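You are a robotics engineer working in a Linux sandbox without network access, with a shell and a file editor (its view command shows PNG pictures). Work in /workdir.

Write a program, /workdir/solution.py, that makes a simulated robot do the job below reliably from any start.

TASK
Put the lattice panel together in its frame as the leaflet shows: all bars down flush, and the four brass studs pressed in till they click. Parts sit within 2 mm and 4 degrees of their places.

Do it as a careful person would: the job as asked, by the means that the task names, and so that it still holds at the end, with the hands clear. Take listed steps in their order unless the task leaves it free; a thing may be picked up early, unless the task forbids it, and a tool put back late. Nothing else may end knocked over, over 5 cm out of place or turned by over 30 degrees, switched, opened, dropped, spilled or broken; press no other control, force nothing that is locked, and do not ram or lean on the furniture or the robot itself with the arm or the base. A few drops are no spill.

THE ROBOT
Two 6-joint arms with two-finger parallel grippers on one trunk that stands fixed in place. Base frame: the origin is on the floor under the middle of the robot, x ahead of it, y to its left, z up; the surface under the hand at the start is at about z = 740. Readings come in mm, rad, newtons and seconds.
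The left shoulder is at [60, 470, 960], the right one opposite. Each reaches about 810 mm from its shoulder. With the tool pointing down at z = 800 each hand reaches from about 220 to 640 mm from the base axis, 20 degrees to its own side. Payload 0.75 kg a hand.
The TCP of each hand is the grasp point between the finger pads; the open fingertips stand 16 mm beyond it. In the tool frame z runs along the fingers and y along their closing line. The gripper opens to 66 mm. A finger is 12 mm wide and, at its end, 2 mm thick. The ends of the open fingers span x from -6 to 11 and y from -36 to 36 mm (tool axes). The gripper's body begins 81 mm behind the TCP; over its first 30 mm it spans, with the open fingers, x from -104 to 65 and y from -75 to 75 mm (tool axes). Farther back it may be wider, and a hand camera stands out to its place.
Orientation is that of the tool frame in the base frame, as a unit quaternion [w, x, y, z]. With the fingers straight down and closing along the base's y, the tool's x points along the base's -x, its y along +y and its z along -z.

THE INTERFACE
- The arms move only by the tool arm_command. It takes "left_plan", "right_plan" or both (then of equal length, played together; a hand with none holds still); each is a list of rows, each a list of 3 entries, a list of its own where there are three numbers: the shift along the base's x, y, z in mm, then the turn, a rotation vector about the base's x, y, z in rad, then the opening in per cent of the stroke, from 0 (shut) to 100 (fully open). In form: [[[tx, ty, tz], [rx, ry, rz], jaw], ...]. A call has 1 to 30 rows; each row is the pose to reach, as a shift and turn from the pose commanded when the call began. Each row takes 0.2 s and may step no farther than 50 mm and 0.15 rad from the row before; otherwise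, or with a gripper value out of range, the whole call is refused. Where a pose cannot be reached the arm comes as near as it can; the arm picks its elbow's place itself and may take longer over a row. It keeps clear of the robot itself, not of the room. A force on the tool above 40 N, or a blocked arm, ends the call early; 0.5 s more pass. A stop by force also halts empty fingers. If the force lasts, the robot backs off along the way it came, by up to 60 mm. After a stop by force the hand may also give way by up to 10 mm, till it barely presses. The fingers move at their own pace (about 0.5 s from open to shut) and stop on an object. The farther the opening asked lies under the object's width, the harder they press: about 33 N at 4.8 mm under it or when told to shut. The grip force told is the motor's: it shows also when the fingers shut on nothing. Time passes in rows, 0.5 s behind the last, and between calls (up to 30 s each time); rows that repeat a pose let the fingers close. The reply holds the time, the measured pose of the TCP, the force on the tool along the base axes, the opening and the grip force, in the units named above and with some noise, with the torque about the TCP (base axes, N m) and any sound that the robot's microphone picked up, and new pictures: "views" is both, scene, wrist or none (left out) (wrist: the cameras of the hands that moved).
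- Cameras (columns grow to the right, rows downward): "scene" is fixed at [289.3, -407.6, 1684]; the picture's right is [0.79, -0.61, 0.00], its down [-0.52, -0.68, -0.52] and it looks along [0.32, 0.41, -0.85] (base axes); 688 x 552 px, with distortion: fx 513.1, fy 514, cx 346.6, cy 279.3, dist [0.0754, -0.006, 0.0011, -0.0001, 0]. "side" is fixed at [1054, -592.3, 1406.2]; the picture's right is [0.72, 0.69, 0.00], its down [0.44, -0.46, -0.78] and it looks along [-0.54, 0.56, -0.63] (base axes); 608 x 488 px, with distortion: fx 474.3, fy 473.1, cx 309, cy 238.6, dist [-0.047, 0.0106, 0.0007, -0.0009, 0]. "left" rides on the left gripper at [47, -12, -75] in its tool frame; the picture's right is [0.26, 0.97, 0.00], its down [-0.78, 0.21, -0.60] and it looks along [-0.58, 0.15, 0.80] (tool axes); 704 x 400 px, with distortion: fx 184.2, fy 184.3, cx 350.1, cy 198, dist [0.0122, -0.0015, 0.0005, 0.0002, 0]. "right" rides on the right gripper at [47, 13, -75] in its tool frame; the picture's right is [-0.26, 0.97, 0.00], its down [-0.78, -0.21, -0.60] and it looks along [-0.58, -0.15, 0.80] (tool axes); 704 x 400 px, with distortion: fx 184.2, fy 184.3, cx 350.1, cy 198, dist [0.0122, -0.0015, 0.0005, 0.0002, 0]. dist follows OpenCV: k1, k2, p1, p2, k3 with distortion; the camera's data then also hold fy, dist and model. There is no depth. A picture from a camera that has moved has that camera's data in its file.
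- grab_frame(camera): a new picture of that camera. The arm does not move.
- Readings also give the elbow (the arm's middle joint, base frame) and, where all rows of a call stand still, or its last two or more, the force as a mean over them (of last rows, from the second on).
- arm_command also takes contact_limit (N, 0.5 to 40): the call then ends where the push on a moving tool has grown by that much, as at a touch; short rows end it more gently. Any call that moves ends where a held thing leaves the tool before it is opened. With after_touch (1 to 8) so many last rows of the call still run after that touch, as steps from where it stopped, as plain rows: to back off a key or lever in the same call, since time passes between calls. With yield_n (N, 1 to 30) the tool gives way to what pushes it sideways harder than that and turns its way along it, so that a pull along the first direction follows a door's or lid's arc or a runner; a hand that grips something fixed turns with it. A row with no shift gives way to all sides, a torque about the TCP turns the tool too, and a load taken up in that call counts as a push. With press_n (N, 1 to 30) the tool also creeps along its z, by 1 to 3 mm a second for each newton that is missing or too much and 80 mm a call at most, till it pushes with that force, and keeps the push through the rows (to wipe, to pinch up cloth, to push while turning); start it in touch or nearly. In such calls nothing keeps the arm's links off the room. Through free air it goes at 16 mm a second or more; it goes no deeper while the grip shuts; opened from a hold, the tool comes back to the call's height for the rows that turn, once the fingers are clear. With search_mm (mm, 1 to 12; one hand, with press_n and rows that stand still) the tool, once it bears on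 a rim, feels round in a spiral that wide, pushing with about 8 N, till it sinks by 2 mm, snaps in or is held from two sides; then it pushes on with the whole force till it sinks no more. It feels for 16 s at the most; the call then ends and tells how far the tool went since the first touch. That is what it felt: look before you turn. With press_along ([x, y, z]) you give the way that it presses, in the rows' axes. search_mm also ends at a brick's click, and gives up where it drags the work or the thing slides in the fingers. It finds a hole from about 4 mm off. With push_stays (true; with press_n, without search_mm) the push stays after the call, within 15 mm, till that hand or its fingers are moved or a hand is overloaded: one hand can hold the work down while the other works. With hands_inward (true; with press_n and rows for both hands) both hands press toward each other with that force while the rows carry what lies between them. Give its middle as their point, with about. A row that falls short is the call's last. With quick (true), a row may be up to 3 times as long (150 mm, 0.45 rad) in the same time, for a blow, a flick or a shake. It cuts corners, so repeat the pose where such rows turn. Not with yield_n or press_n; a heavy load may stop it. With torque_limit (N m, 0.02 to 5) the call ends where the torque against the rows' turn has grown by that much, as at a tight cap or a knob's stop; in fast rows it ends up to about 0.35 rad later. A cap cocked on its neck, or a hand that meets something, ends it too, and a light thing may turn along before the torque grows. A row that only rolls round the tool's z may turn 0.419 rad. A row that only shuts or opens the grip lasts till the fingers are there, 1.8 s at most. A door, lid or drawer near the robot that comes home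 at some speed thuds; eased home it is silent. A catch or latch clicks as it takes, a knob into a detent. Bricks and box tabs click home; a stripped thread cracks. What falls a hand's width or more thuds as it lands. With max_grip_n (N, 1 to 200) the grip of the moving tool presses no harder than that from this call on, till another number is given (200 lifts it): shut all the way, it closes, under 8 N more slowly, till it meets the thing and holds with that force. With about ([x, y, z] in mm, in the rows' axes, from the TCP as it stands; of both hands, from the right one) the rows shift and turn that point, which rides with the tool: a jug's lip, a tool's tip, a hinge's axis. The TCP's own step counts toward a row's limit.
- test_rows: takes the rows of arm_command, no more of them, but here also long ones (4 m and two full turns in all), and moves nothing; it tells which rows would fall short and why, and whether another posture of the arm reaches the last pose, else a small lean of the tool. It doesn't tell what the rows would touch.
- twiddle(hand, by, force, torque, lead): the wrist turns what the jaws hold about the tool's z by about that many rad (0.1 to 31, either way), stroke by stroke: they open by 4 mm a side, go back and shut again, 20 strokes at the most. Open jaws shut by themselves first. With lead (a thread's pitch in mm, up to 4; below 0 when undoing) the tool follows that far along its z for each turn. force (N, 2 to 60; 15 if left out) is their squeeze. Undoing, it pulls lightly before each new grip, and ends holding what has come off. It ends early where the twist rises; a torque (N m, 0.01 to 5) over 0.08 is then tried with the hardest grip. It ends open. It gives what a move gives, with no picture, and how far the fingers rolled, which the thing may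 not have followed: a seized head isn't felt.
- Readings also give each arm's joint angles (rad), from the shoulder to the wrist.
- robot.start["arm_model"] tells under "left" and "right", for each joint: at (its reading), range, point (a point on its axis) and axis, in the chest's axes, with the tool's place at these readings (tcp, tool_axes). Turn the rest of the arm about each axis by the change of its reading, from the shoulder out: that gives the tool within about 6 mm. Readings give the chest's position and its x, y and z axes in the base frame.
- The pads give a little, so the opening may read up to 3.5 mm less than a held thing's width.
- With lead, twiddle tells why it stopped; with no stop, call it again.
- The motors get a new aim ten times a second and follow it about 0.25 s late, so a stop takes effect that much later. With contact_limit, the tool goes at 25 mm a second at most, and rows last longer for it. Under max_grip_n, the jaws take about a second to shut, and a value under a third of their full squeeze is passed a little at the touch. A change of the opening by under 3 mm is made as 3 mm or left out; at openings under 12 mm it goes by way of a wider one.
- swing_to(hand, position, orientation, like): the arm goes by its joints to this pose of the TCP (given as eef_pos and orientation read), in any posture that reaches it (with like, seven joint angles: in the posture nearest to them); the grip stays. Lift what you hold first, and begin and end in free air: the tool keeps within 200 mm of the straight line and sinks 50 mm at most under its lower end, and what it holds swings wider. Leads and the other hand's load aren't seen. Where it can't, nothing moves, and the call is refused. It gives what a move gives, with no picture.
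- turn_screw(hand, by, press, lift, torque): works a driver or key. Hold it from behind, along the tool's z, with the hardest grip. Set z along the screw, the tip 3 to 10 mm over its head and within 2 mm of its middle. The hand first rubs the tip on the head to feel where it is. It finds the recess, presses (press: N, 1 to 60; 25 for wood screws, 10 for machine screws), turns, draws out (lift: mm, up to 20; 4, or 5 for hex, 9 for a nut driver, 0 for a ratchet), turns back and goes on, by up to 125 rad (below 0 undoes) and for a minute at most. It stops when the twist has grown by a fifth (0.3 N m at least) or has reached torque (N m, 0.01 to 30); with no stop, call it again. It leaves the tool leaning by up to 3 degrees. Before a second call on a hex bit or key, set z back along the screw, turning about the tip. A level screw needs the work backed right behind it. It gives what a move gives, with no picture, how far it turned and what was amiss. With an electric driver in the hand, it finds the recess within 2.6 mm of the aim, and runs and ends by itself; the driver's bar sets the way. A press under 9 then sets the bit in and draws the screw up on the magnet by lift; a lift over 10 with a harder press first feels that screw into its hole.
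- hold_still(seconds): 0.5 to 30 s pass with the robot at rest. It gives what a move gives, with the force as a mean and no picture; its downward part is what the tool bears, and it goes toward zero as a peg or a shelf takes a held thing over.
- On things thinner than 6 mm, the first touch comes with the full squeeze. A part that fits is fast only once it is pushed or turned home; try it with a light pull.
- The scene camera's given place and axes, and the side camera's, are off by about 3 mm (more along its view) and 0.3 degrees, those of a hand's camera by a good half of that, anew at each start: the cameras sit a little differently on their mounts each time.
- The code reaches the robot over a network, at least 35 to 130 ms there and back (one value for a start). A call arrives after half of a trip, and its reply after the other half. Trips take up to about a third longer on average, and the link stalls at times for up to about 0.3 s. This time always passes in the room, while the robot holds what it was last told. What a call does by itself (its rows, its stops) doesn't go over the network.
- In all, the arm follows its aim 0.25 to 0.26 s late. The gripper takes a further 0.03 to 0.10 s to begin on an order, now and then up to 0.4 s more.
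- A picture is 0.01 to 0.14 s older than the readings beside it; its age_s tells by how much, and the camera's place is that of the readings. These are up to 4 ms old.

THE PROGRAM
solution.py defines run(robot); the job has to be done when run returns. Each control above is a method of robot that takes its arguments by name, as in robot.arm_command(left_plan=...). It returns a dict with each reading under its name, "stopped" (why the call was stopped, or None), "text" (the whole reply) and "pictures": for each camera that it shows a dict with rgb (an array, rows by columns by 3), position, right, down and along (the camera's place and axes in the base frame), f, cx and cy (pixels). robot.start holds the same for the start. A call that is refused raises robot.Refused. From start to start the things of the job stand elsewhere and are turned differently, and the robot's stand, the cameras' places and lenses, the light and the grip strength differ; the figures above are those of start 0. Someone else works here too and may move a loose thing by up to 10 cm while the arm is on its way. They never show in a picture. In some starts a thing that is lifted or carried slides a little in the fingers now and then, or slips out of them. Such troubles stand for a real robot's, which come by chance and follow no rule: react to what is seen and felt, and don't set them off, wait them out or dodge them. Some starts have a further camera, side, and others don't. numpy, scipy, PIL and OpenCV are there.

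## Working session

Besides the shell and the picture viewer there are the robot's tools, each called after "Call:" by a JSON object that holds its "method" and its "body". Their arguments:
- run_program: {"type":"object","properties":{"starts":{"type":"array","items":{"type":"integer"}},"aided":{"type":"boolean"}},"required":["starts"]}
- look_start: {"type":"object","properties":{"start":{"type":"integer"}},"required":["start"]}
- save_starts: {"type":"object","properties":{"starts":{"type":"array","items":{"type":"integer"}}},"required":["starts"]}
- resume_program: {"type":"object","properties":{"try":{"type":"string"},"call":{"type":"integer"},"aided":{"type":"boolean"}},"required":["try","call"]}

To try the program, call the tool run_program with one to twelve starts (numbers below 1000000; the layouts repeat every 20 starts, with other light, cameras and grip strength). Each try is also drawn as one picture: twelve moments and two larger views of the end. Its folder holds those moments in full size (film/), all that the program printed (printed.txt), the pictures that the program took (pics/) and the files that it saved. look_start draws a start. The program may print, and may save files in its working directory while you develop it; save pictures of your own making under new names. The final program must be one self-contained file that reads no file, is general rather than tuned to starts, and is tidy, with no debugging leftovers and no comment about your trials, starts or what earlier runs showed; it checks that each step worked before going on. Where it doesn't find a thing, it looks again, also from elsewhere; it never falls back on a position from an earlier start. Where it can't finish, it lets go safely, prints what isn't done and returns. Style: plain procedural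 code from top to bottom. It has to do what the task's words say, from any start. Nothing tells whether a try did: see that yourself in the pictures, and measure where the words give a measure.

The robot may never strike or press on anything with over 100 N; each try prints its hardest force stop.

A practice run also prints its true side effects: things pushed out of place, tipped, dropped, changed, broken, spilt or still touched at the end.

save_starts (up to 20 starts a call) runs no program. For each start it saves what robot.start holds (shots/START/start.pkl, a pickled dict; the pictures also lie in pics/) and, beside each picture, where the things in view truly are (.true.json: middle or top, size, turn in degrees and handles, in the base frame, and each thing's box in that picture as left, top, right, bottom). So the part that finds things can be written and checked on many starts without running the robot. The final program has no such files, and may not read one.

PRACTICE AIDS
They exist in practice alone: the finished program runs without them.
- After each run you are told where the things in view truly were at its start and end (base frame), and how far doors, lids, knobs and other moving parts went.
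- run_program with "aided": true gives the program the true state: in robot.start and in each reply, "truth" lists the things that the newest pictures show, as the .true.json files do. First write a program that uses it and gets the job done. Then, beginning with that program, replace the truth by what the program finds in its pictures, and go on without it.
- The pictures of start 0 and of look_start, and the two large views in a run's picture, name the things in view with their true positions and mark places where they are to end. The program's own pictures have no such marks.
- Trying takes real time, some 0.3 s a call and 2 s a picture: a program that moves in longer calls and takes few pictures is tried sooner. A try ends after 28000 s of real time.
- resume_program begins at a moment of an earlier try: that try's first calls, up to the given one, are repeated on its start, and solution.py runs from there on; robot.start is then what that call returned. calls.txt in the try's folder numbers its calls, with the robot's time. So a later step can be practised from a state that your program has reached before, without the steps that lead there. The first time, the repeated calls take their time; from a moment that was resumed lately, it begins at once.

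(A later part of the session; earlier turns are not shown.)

```bash
cd /workdir && grep -E "^[A-Z]|took|TO |lowered|LOWER|home|HOME|found|FAILED|AGAIN|STOPPED|KEYS" runs/021_start0/trace.txt | cut -c1-210
```

```text
SURVEY call 2 [4, 6, 4]
  found fr(574,48,-90) ho(590,-372,0) st(511,-373,0) st(564,-373,0) st(616,-373,0) st(668,-373,0) sh(370,293,105) sh(493,410,95) sh(613,418,87) sh(565,369,85) sh(693,393,90) sh(657,403,89) lo(608,-222,-1) lo(63
TAKE call 18 t 39 long [ 703.9 -181.2  752. ] right side k=-1 lean=35 head=-0 strain 0.1
  took True 13.2
  TO [511.   47.7] True strain 0.2
  DIP AGAIN 0.7
  lowered True call 51
  home
TAKE call 52 t 85 long [ 607.9 -222.4  752. ] right side k=-2 lean=40 head=-0 strain 1.6
  took True 13.1
  TO [553.   47.7] True strain 0.7
  lowered True call 75
  home
TAKE call 76 t 124 long [ 632.  -321.3  752. ] right side k=0 lean=15 head=180 strain 0.0
  took True 13.2
  TO [395.1  -2.5] False strain 0.1
  lowered True call 95
TAKE call 97 t 164 long [396.1  -1.7 752. ] left side k=-2 lean=40 head=-0 strain 0.6
  took True 13.1
  TO [595.   47.8] True strain 1.1
  lowered True call 120
  home
TAKE call 122 t 204 long [ 625.2 -272.4  752. ] right side k=0 lean=15 head=180 strain 0.0
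  took True 13.2
  TO [395.2 -52.5] False strain 0.1
  lowered True call 140
TAKE call 142 t 237 long [396.1 -52.9 752. ] left tooth k=-2 lean=35 head=90 strain 0.3
  took True 26.3
  TO [637.   47.9] True strain 0.4
  lowered True call 164
  home
TAKE call 165 t 269 short [564.2 368.8 752. ] left side k=2 lean=25 head=180 strain 0.4
  took True 13.1
  TO [574.   26.8] True strain inf
  DIP AGAIN 0.7
  LOWER FAILED call 202 13.1
SET ASIDE
  TO [395.2 -52.5] False strain 0.1
  lowered True call 212
TAKE call 212 t 342 short [395.2 -52.5 752. ] left side k=2 lean=20 head=180 strain 0.1
  took True 13.1
  TO [574.   26.8] True strain 4.7
  lowered True call 238
  home
TAKE call 239 t 380 short [493.5 410.7 752. ] left side k=2 lean=10 head=180 strain 0.3
  took True 13.1
  TO [574.   68.8] True strain 2.2
  lowered True call 265
  home
TAKE call 266 t 420 short [613.8 419.1 752. ] left side k=2 lean=5 head=180 strain 0.3
  took True 12.9
  TO [573.9 110.8] True strain 0.8
  lowered True call 289
  home
TAKE call 290 t 457 short [371.1 293.1 752. ] left side k=-1 lean=5 head=-0 strain 0.6
  took True 13.1
  TO [573.8 152.8] True strain 1.7
  DIP AGAIN 0.7
  DIP AGAIN -0.7
  LOWER FAILED call 339 13.1
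SET ASIDE
  TO [395.2 -52.5] False strain 0.0
   STOPPED call 340 stopped in row 14 (left hand): the arm was blocked; the commanded pose is now the measured one
  TRAVEL FAILED
  LOWER FAILED call 341 18.0
SURVEY call 344 [0, 1, 0]
  found fr(574,48,-90) ho(591,-372,0) st(513,-372,0) st(565,-372,0) st(617,-372,0) st(669,-371,0) sh(694,395,90) sh(658,404,89)
TAKE call 368 t 614 short [658.2 403.5 752. ] left side k=0 lean=15 head=180 roll=15 strain 0.3
  took True 13.2
  TO [395.1  -2.5] False strain 0.1
  lowered True call 387
SURVEY call 388 [0, 1, 0]
  found fr(574,48,-90) ho(591,-372,0) st(512,-372,0) st(564,-372,0) st(617,-372,0) st(669,-371,0) sh(694,394,90) sh(393,-1,90)
TAKE call 412 t 721 short [393.4  -1.1 752. ] left side k=1 lean=5 head=180 strain 0.1
  took True 13.1
  TO [573.8 152.8] True strain 2.1
  lowered True call 435
  home
SURVEY call 436 [0, 1, 0]
  found fr(574,48,-90) ho(591,-372,0) st(512,-372,0) st(564,-372,0) st(617,-372,0) st(669,-371,0) sh(694,394,90)
TAKE call 460 t 835 short [694.2 393.9 752. ] left side k=0 lean=15 head=180 roll=25 strain 0.3
  took True 13.2
  TO [394.9  97.5] False strain 0.1
  lowered True call 480
SURVEY call 481 [0, 1, 0]
  found fr(574,48,-90) ho(591,-372,0) st(513,-372,0) st(565,-372,0) st(617,-372,0) st(669,-371,0) sh(393,96,90)
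TAKE call 504 t 935 short [393.4  95.9 752. ] right side k=-2 lean=20 head=-0 strain 0.1
  took True 13.1
  TO [574.1 -15.2] True strain 3.7
  DIP AGAIN 0.7
  LOWER FAILED call 543 13.1
SET ASIDE
  TO [393.4  95.9] False strain 0.1
  lowered True call 555
SURVEY call 555 [0, 1, 0]
  found fr(574,48,-90) ho(590,-372,0) st(513,-372,0) st(565,-374,0) st(618,-375,0) st(669,-371,0) sh(393,96,90) sh(306,325,100)
TAKE call 557 t 1016 short [393.4  95.9 752. ] right side k=-2 lean=25 head=-0 strain 0.1
  took True 13.1
  TO [574.1 -15.2] True strain 4.6
  DIP AGAIN 0.7
  LOWER FAILED call 597 13.1
SET ASIDE
  TO [393.4  95.9] False strain 0.1
  lowered True call 610
TAKE call 610 t 1094 short [393.4  95.9 752. ] right side k=-2 lean=30 head=-0 strain 0.2
  took True 13.2
  TO [574.1 -15.2] True strain inf
  LOWER FAILED call 639 13.1
SET ASIDE
  TO [393.4  95.9] False strain 0.1
  lowered True call 651
TAKE call 651 t 1154 short [393.4  95.9 752. ] right side k=-2 lean=20 head=-0 strain 0.1
  took True 13.1
  TO [574.1 -15.2] True strain 3.0
  LOWER FAILED call 682 13.1
SET ASIDE
  TO [393.4  95.9] False strain 0.1
  lowered True call 692
TAKE call 692 t 1214 short [393.4  95.9 752. ] right side k=-2 lean=25 head=-0 strain 0.1
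  took True 13.1
  TO [574.1 -15.2] True strain 3.9
  DIP AGAIN 0.7
  LOWER FAILED call 734 13.2
SET ASIDE
  TO [393.4  95.9] False strain 0.1
  lowered True call 742
TAKE call 742 t 1287 short [393.4  95.9 752. ] right side k=-2 lean=30 head=-0 strain 0.2
  took True 13.1
  TO [574.1 -15.2] True strain 4.3
  LOWER FAILED call 770 13.1
SET ASIDE
  TO [393.4  95.9] False strain 0.1
  lowered True call 779
TAKE call 779 t 1341 short [393.4  95.9 752. ] right side k=-2 lean=20 head=-0 strain 0.1
  took True 13.1
  TO [574.1 -15.2] True strain 3.1
  DIP AGAIN 0.7
  LOWER FAILED call 815 13.1
SET ASIDE
  TO [393.4  95.9] False strain 0.1
  lowered True call 828
TAKE call 828 t 1410 short [393.4  95.9 752. ] right side k=-2 lean=25 head=-0 strain 0.1
  took True 13.1
  TO [574.1 -15.2] True strain 3.3
  DIP AGAIN 0.7
  LOWER FAILED call 868 13.1
SET ASIDE
  TO [393.4  95.9] False strain 0.1
  lowered True call 878
```

```bash
cd /workdir && python3 ov.py 021_start3 /tmp/o.png 1 2 - 18 20 33 88 && awk '/TAKE call 165/,/TAKE call 266/' runs/021_start0/trace.txt | cut -c1-180; awk '/TAKE call 290/,/SURVEY call 344/' runs/021_start0/trace.txt | cut -c1-180
```

```text
TAKE call 165 t 269 short [564.2 368.8 752. ] left side k=2 lean=25 head=180 strain 0.4
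  look 167 l m0.81/1371 shift 0.6 4 | m0.83/209 x 0.9 y [-0.5  0.3] z [0. 0.] F [-6.1 -1.1 -0.2]
  settle 1 True [-0.2 -0.6  0.2 -0.2 -0.6  0.2]
  settle 1 True [ 1.1 -0.1 -0.8  1.1 -0.1 -0.8]
  took True 13.1
  TO [574.   26.8] True strain inf
  look 177 l m0.85/1616 shift 0.4 4 held m0.79/43 grip p [ 1.2 -0.1  0.5] r [-0.  1.  0.] | m0.79/43 x 1.6 y [-2.6 -3.5] z [35.  36.4] F [-4.1  5.1 -1.1]
  settle 4 True [ 0.   0.5 -1.1  0.   0.7 -1.1]
  moved True x -1.8 y [0.4 0.4] z [30.1  8.4]
  moved True x -1.4 y [-0.   0.4] z [30.6  8.4]
  settle 5 True [-0.5 -0.4  5.3 -0.5 -0.4  5.3]
  moved True x -2.7 y [-0.8  0.7] z [12.1 11. ]
  look 191 l m0.83/1395 shift 0.2 2 held m0.76/38 grip p [-0.2 -0.1  1.1] r [ 0. 30.  1.] | m0.76/38 x -1.3 y [-1.1  0.6] z [17.9 10. ] F [-8.6 13.  10.4]
  refit m0.76/37 x -1.4 y [-1.1  0.6] z [18.9  9.9]
  DIP AGAIN 0.7
  settle 3 True [-0.2 -0.6 -0.9 -0.2 -0.8 -0.8]
  moved True x -2.7 y [0.1 0.6] z [28.9  7.8]
  moved True x -2.5 y [-1.3  0.4] z [29.7  7.8]
  settle 1 True [-0.  -0.7  4.2 -0.  -0.7  4.2]
  moved True x -3.5 y [-0.3  0.9] z [10.9 10.7]
  look 201 l m0.82/1440 shift 0.5 2 held m0.48/50 grip p [-1.4 -0.1  1.6] r [ 1. 68.  2.] | m0.48/50 x -1.9 y [-0.6  0.7] z [17.   9.8] F [-5.1  9.6 10.2]
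  refit m0.62/52 x -2.2 y [-0.8  0.7] z [21.3  9.7]
  LOWER FAILED call 202 13.1
SET ASIDE
  TO [395.2 -52.5] False strain 0.1
  look 205 l m0.86/1126 shift 0.3 1 held m0.72/60 grip p [-0.6 -0.   1.6] r [ 0. 95. -0.] | m0.72/60 x 0.5 y [2. 1.] z [36.6 36.2] F [ 0.6 -0.1  0.1]
  settle 2 True [ 1.   0.6 -1.7  1.   0.4 -3. ]
  lowered True call 212
TAKE call 212 t 342 short [395.2 -52.5 752. ] left side k=2 lean=20 head=180 strain 0.1
  look 214 l m0.87/1408 shift 0.8 2 | m0.73/210 x -1.9 y [ 0.2 -0.6] z [0. 0.] F [-2.   2.5 -0.3]
  settle 1 True [-0.8  0.1  1.  -0.8  0.1  1. ]
  settle 1 True [ 0.3 -0.8  0.8  0.3 -0.8  0.8]
  took True 13.1
  TO [574.   26.8] True strain 4.7
  look 224 l m0.86/1598 shift 0.3 2 held m0.52/60 grip p [0.  0.  0.1] r [0. 2. 0.] | m0.52/60 x 0.3 y [ 0.2 -0.5] z [33.  33.6] F [ 4.8 -5.3 -1. ]
  settle 5 False [ 1.3  1.  -1.4  1.3  1.9 -2.6]
  moved True x -2.0 y [0.4 0.7] z [30.2  8.7]
  moved True x -1.0 y [-0.6  0.7] z [29.9  8.5]
  settle 1 True [ 1.2 -0.7  3.6  1.2 -0.7  3.6]
  moved True x -0.2 y [0.  0.6] z [4.1 4.7]
  look 235 l m0.83/1395 shift 0.3 1 held m0.90/42 grip p [-0.7 -0.1 -0.2] r [ 0. 26.  1.] | m0.90/42 x 0.3 y [-0.2  0.5] z [7.8 3.4] F [-4.8  9.   1.3]
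  refit m0.90/42 x 0.0 y [-0.3  0.4] z [8.5 3.1]
  lowered True call 238
  look 239 l m0.85/1749 shift 0.2 1 | m0.82/118 x -0.4 y [-1.7 -0.2] z [0. 0.] F [ 0.4  0.5 -1.5]
  refit m0.87/115 x 0.1 y [-0.7 -0.2] z [2.3 1.2]
  home
TAKE call 239 t 380 short [493.5 410.7 752. ] left side k=2 lean=10 head=180 strain 0.3
  look 241 l m0.71/923 shift 0.4 1 | m0.90/222 x 1.0 y [-0.1  1.2] z [0. 0.] F [ 1.8 -0.1 -1. ]
  settle 1 True [-0.8 -0.4 -0.1 -0.8 -0.4 -0.1]
  settle 2 True [ 0.7 -0.3 -0.8  0.7 -0.3 -0.8]
  took True 13.1
  TO [574.   68.8] True strain 2.2
  look 252 l m0.83/1680 shift 0.6 2 held m0.54/70 grip p [0.9 0.  0.8] r [ 0. -1.  0.] | m0.54/70 x 1.4 y [-0.9 -1.9] z [37.1 38. ] F [-4.6  5.7 -0.3]
  settle 5 False [ 1.7 -1.5 -2.1  1.8 -1.9 -3.3]
  moved True x -0.4 y [1.3 0.5] z [26.7  6.9]
  moved True x -0.4 y [0.2 0.5] z [26.9  6.8]
  settle 0 True [0.1 0.3 2.9 0.1 0.3 2.9]
  moved True x 0.1 y [-1.   0.1] z [0.8 2.5]
  look 262 l m0.83/1528 shift 0.4 2 held m0.94/54 grip p [ 0.8 -0.   1.2] r [-0. -4. -1.] | m0.94/54 x 0.2 y [-0.1  0.5] z [0.4 2.9] F [-1.5  4.8  0. ]
  refit m0.98/50 x 0.1 y [-0.1  0.4] z [0.7 2.6]
  lowered True call 265
  look 266 l m0.86/1674 shift 0.7 2 | m0.96/116 x -0.3 y [0.2 0.1] z [0. 0.] F [-1.3  0.5 -0.6]
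  refit m0.96/115 x -0.1 y [0.1 0.1] z [-0.3  0.3]
  home
TAKE call 266 t 420 short [613.8 419.1 752. ] left side k=2 lean=5 head=180 strain 0.3
TAKE call 290 t 457 short [371.1 293.1 752. ] left side k=-1 lean=5 head=-0 strain 0.6
  look 292 l m0.94/309 shift 0.5 3 | m0.95/285 x 0.5 y [1.  0.7] z [0. 0.] F [-1.5  1.9 -0.8]
  settle 1 True [-0.9 -0.6  0.1 -0.9 -0.6  0.1]
  settle 3 True [ 0.  -0.4 -0.3  0.  -0.4 -0.3]
  took True 13.1
  TO [573.8 152.8] True strain 1.7
  look 304 l m0.68/1716 shift 0.6 2 held m0.40/135 grip p [ 0.7  0.2 -0.1] r [ 2. -2.  3.] | m0.40/135 x -1.7 y [1.6 0.8] z [36.9 35.7] F [-4.   2.1  0. ]
  refit m0.51/136 x -2.4 y [-0.2  1.6] z [43.8 34.3]
  settle 5 True [-1.  -1.1 -1.1 -1.  -0.5 -0.7]
  moved True x 2.8 y [-1.  -1.3] z [10.6 31.8]
  moved True x 3.0 y [-1.5 -0.3] z [ 8.3 30.6]
  settle 5 True [ 0.2 -0.6  5.6  0.2 -0.6  5.6]
  moved True x 4.3 y [-1.5 -0.9] z [14.3 15.1]
  look 319 l m0.65/1542 shift 1.8 3 held m0.62/128 grip p [-0.4 -0.1  1.9] r [ -1. -23.   0.] | m0.62/128 x 2.4 y [-0.3 -1.4] z [11.  15.7] F [-11.3   8.8  16.7]
  refit m0.63/132 x 2.4 y [-0.2 -1.6] z [10.6 17. ]
  DIP AGAIN 0.7
  settle 4 True [-0.8 -0.1 -1.5 -0.8  0.2 -1. ]
  moved True x 2.0 y [-0.4 -0.8] z [ 5.9 26.9]
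  moved True x -1.3 y [-0.3  0. ] z [ 4.2 25.1]
  settle 0 True [-0.  -0.9  1.1 -0.  -0.9  1.1]
  moved True x -1.4 y [-1.1 -0. ] z [9.2 8.8]
  look 329 l m0.66/1547 shift 1.3 4 held m0.74/121 grip p [ 0.1 -0.2  1.6] r [ -1. -36.  -3.] | m0.74/121 x 0.3 y [-0.3 -0.7] z [10.2  4.9] F [-5.6  4.9  3.8]
  refit m0.78/130 x 0.5 y [-0.3 -0.4] z [10.6  2.6]
  DIP AGAIN -0.7
  settle 3 True [ 0.3 -0.  -1.4  0.3  0.1 -1.8]
  moved True x 2.5 y [-0.5  0. ] z [ 5.  25.2]
  moved True x -0.5 y [-0.7  0.1] z [ 4.2 24.5]
  settle 0 True [-0.   0.7  0.5 -0.   0.7  0.5]
  moved True x 0.0 y [-0.8  0.5] z [8.  8.2]
  look 338 l m0.68/1430 shift 0.4 2 held m0.82/110 grip p [ 0.9 -0.3  1.4] r [ -1. -88.  -5.] | m0.82/110 x 0.6 y [-0.6  0.1] z [10.8  2.3] F [-3.4  6.3  3.7]
  refit m0.79/112 x 0.7 y [-0.5 -0.1] z [10.7  2.2]
  LOWER FAILED call 339 13.1
SET ASIDE
  TO [395.2 -52.5] False strain 0.0
   STOPPED call 340 stopped in row 14 (left hand): the arm was blocked; the commanded pose is now the measured one
  TRAVEL FAILED
  LOWER FAILED call 341 18.0
SURVEY call 344 [0, 1, 0]
```

View /tmp/o.png

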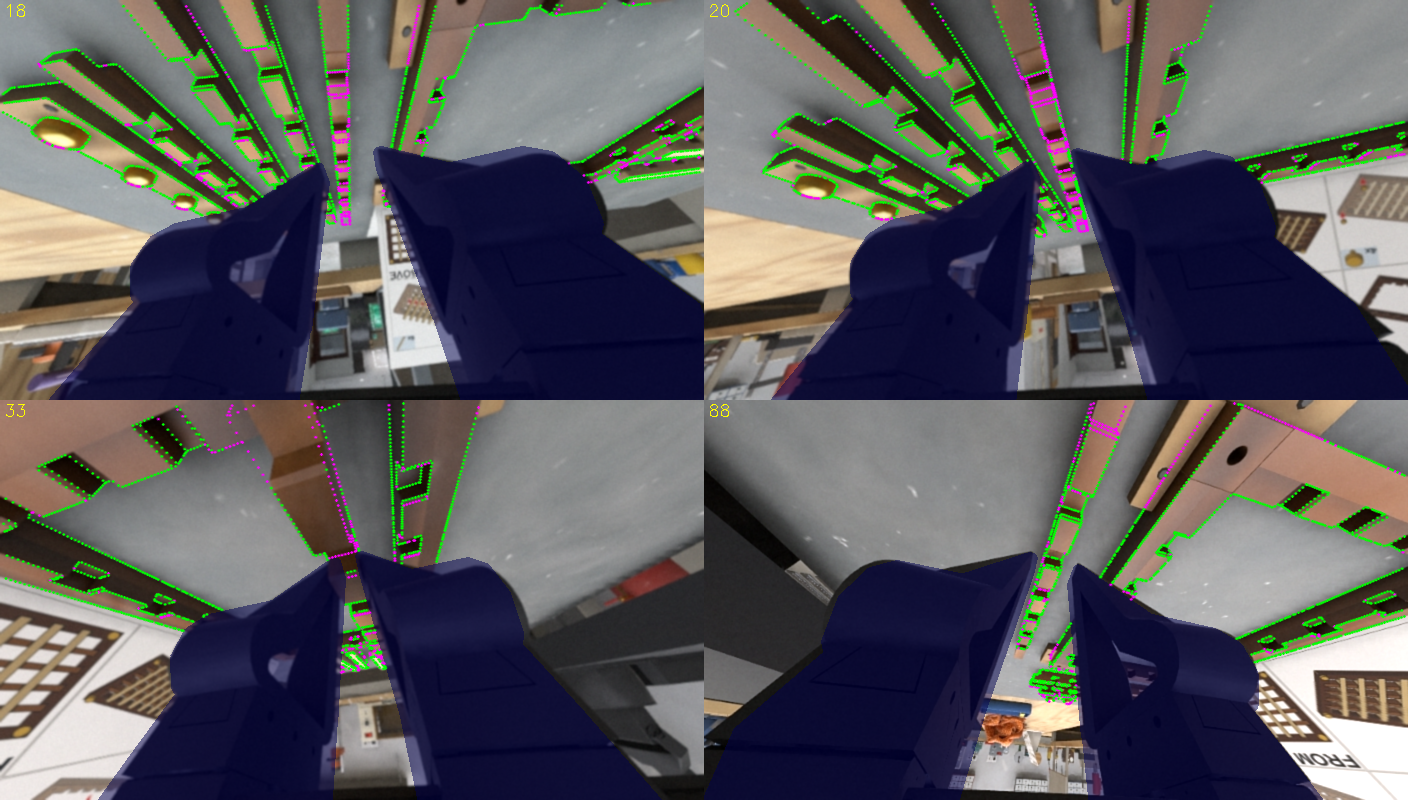

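```bash
cd /workdir && python3 ov.py 021_start0 /tmp/o.png 2 2 150,0,350,230 239r 266r 329r 329 338r 338; awk '/TAKE call 504/,/TAKE call 610/' runs/021_start0/trace.txt | cut -c1-180 | grep -v "refit m[0-9./]*$"
```

```text
TAKE call 504 t 935 short [393.4  95.9 752. ] right side k=-2 lean=20 head=-0 strain 0.1
  look 506 r m0.67/1398 shift 0.9 1 | m0.72/212 x 0.1 y [ 0.1 -0.9] z [0. 0.] F [-1.4 -1.1 -0.4]
  settle 0 True [-1.5  0.1 -2.7 -1.5  0.1 -2.7]
  settle 2 True [-0.4  0.8 -0.8 -0.4  0.8 -0.8]
  took True 13.1
  TO [574.1 -15.2] True strain 3.7
  look 516 r m0.62/1741 shift 0.5 3 held m0.66/58 grip p [ 0.9 -0.1  0.7] r [ 0. 15. -1.] | m0.66/58 x -0.6 y [-0.1 -1.9] z [35.7 35.8] F [ 0.3 -0.7 -1. ]
  settle 5 True [-1.1 -0.2 -3.6 -1.1 -0.7 -2.6]
  moved True x 3.3 y [0.3 0.4] z [ 8.6 29.4]
  moved True x 2.7 y [ 0.4 -1.5] z [ 8.6 29.6]
  settle 1 True [ 0.7 -0.2  5.   0.7 -0.2  5. ]
  moved True x 4.5 y [1.6 0.1] z [12.  12.2]
  look 527 r m0.59/1569 shift 1.0 2 held m0.69/54 grip p [ 0.8 -0.   0.5] r [-0. 23. -1.] | m0.69/54 x 4.1 y [ 0.5 -0.6] z [11.4 13.2] F [ 1.5 -0.6  7.7]
  refit m0.68/53 x 3.8 y [ 0.5 -0.9] z [11.6 11.9]
  DIP AGAIN 0.7
  settle 5 True [-0.8 -0.3 -4.1 -0.8 -0.3 -2.9]
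  moved True x 3.0 y [0.2 0. ] z [ 8.1 29.1]
  moved True x 3.1 y [ 0.2 -0.8] z [ 8.  28.9]
  settle 4 True [ 0.3 -0.7  4.8  0.3 -0.7  4.8]
  moved True x 4.3 y [1.4 0.6] z [10.1  9.8]
  look 542 r m0.59/1562 shift 1.1 2 held m0.35/51 grip p [ 0.7 -0.   0.6] r [-1. 16. -2.] | m0.35/51 x 4.4 y [1.5 1.1] z [10.2  9.6] F [-4.6 -7.3 10.7]
  refit m0.67/54 x 3.2 y [ 0.2 -0.3] z [ 8.6 27.1]
  LOWER FAILED call 543 13.1
SET ASIDE
  TO [393.4  95.9] False strain 0.1
  look 546 r m0.68/1155 shift 0.4 5 held m0.52/65 grip p [-0.7 -0.1  1. ] r [ -0. 122.  -1.] | m0.52/65 x -2.1 y [ 1.2 -0.4] z [34.  36.2] F [-1.1 -1.5 -0.4]
  settle 4 True [ 0.   0.5 -2.1  0.   0.7 -1.6]
  lowered True call 555
SURVEY call 555 [0, 1, 0]
  found fr(574,48,-90) ho(590,-372,0) st(513,-372,0) st(565,-374,0) st(618,-375,0) st(669,-371,0) sh(393,96,90) sh(306,325,100)
TAKE call 557 t 1016 short [393.4  95.9 752. ] right side k=-2 lean=25 head=-0 strain 0.1
  look 559 r m0.69/1344 shift 0.4 1 | m0.61/187 x -3.6 y [-0.2  0.3] z [0. 0.] F [-3.7 -4.  -0.1]
  settle 0 True [-0.4  0.4 -2.4 -0.4  0.4 -2.4]
  settle 5 True [ 0.5 -0.7  0.   0.5 -0.7  0. ]
  took True 13.1
  TO [574.1 -15.2] True strain 4.6
  look 572 r m0.75/1760 shift 0.8 3 held m0.56/57 grip p [-0.3  0.1  0.2] r [ 0.  4. -0.] | m0.56/57 x -1.0 y [-1.  -2.9] z [36.4 35.7] F [ 0.5 -0.7 -1.1]
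  settle 2 True [-0.2  0.1 -2.5 -0.2  0.3 -2. ]
  moved True x 2.3 y [-0.  -0.1] z [ 8.1 28.3]
  moved True x 2.1 y [-0.2 -1.4] z [ 8.1 28.9]
  settle 5 True [ 0.1 -1.4  4.3  0.1 -1.4  4.3]
  moved True x 3.5 y [ 0.  -0.9] z [10.6 10.5]
  look 584 r m0.75/1513 shift 0.4 1 held m0.52/54 grip p [-1.4  0.2  1. ] r [-0. 44. -2.] | m0.52/54 x 2.1 y [ 0.2 -1.1] z [ 9.9 18.7] F [-2.3 -4.8 11.2]
  refit m0.66/53 x 2.8 y [ 0.2 -1.2] z [ 9.4 21.6]
  DIP AGAIN 0.7
  settle 1 True [-0.1 -0.6 -1.4 -0.1 -0.5 -0.4]
  moved True x 2.0 y [ 0.2 -0.5] z [ 7.9 28.6]
  moved True x 1.4 y [ 0.3 -1.8] z [ 8.  28.8]
  settle 5 True [ 0.3 -1.8  4.6  0.3 -1.8  4.6]
  moved True x 2.8 y [ 0.4 -1.3] z [10.6  9.8]
  look 596 r m0.76/1533 shift 0.1 1 held m0.56/61 grip p [-2.   0.2  1.9] r [-0. 97. -2.] | m0.56/61 x 1.5 y [ 0.3 -1.3] z [10.3 17.7] F [-2.4 -4.9  9.8]
  refit m0.62/55 x 2.2 y [ 0.3 -1.4] z [ 9.5 20.2]
  LOWER FAILED call 597 13.1
SET ASIDE
  TO [393.4  95.9] False strain 0.1
  look 600 r m0.69/1138 shift 0.5 2 held m0.78/59 grip p [-1.3  0.1  1.4] r [ -0. 119.  -0.] | m0.78/59 x -1.6 y [2.  2.2] z [34.5 33. ] F [-1.3 -1.4  0.2]
  settle 5 True [-1.2  0.1 -3.2 -1.2  0.3 -1.6]
  lowered True call 610
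TAKE call 610 t 1094 short [393.4  95.9 752. ] right side k=-2 lean=30 head=-0 strain 0.2
```

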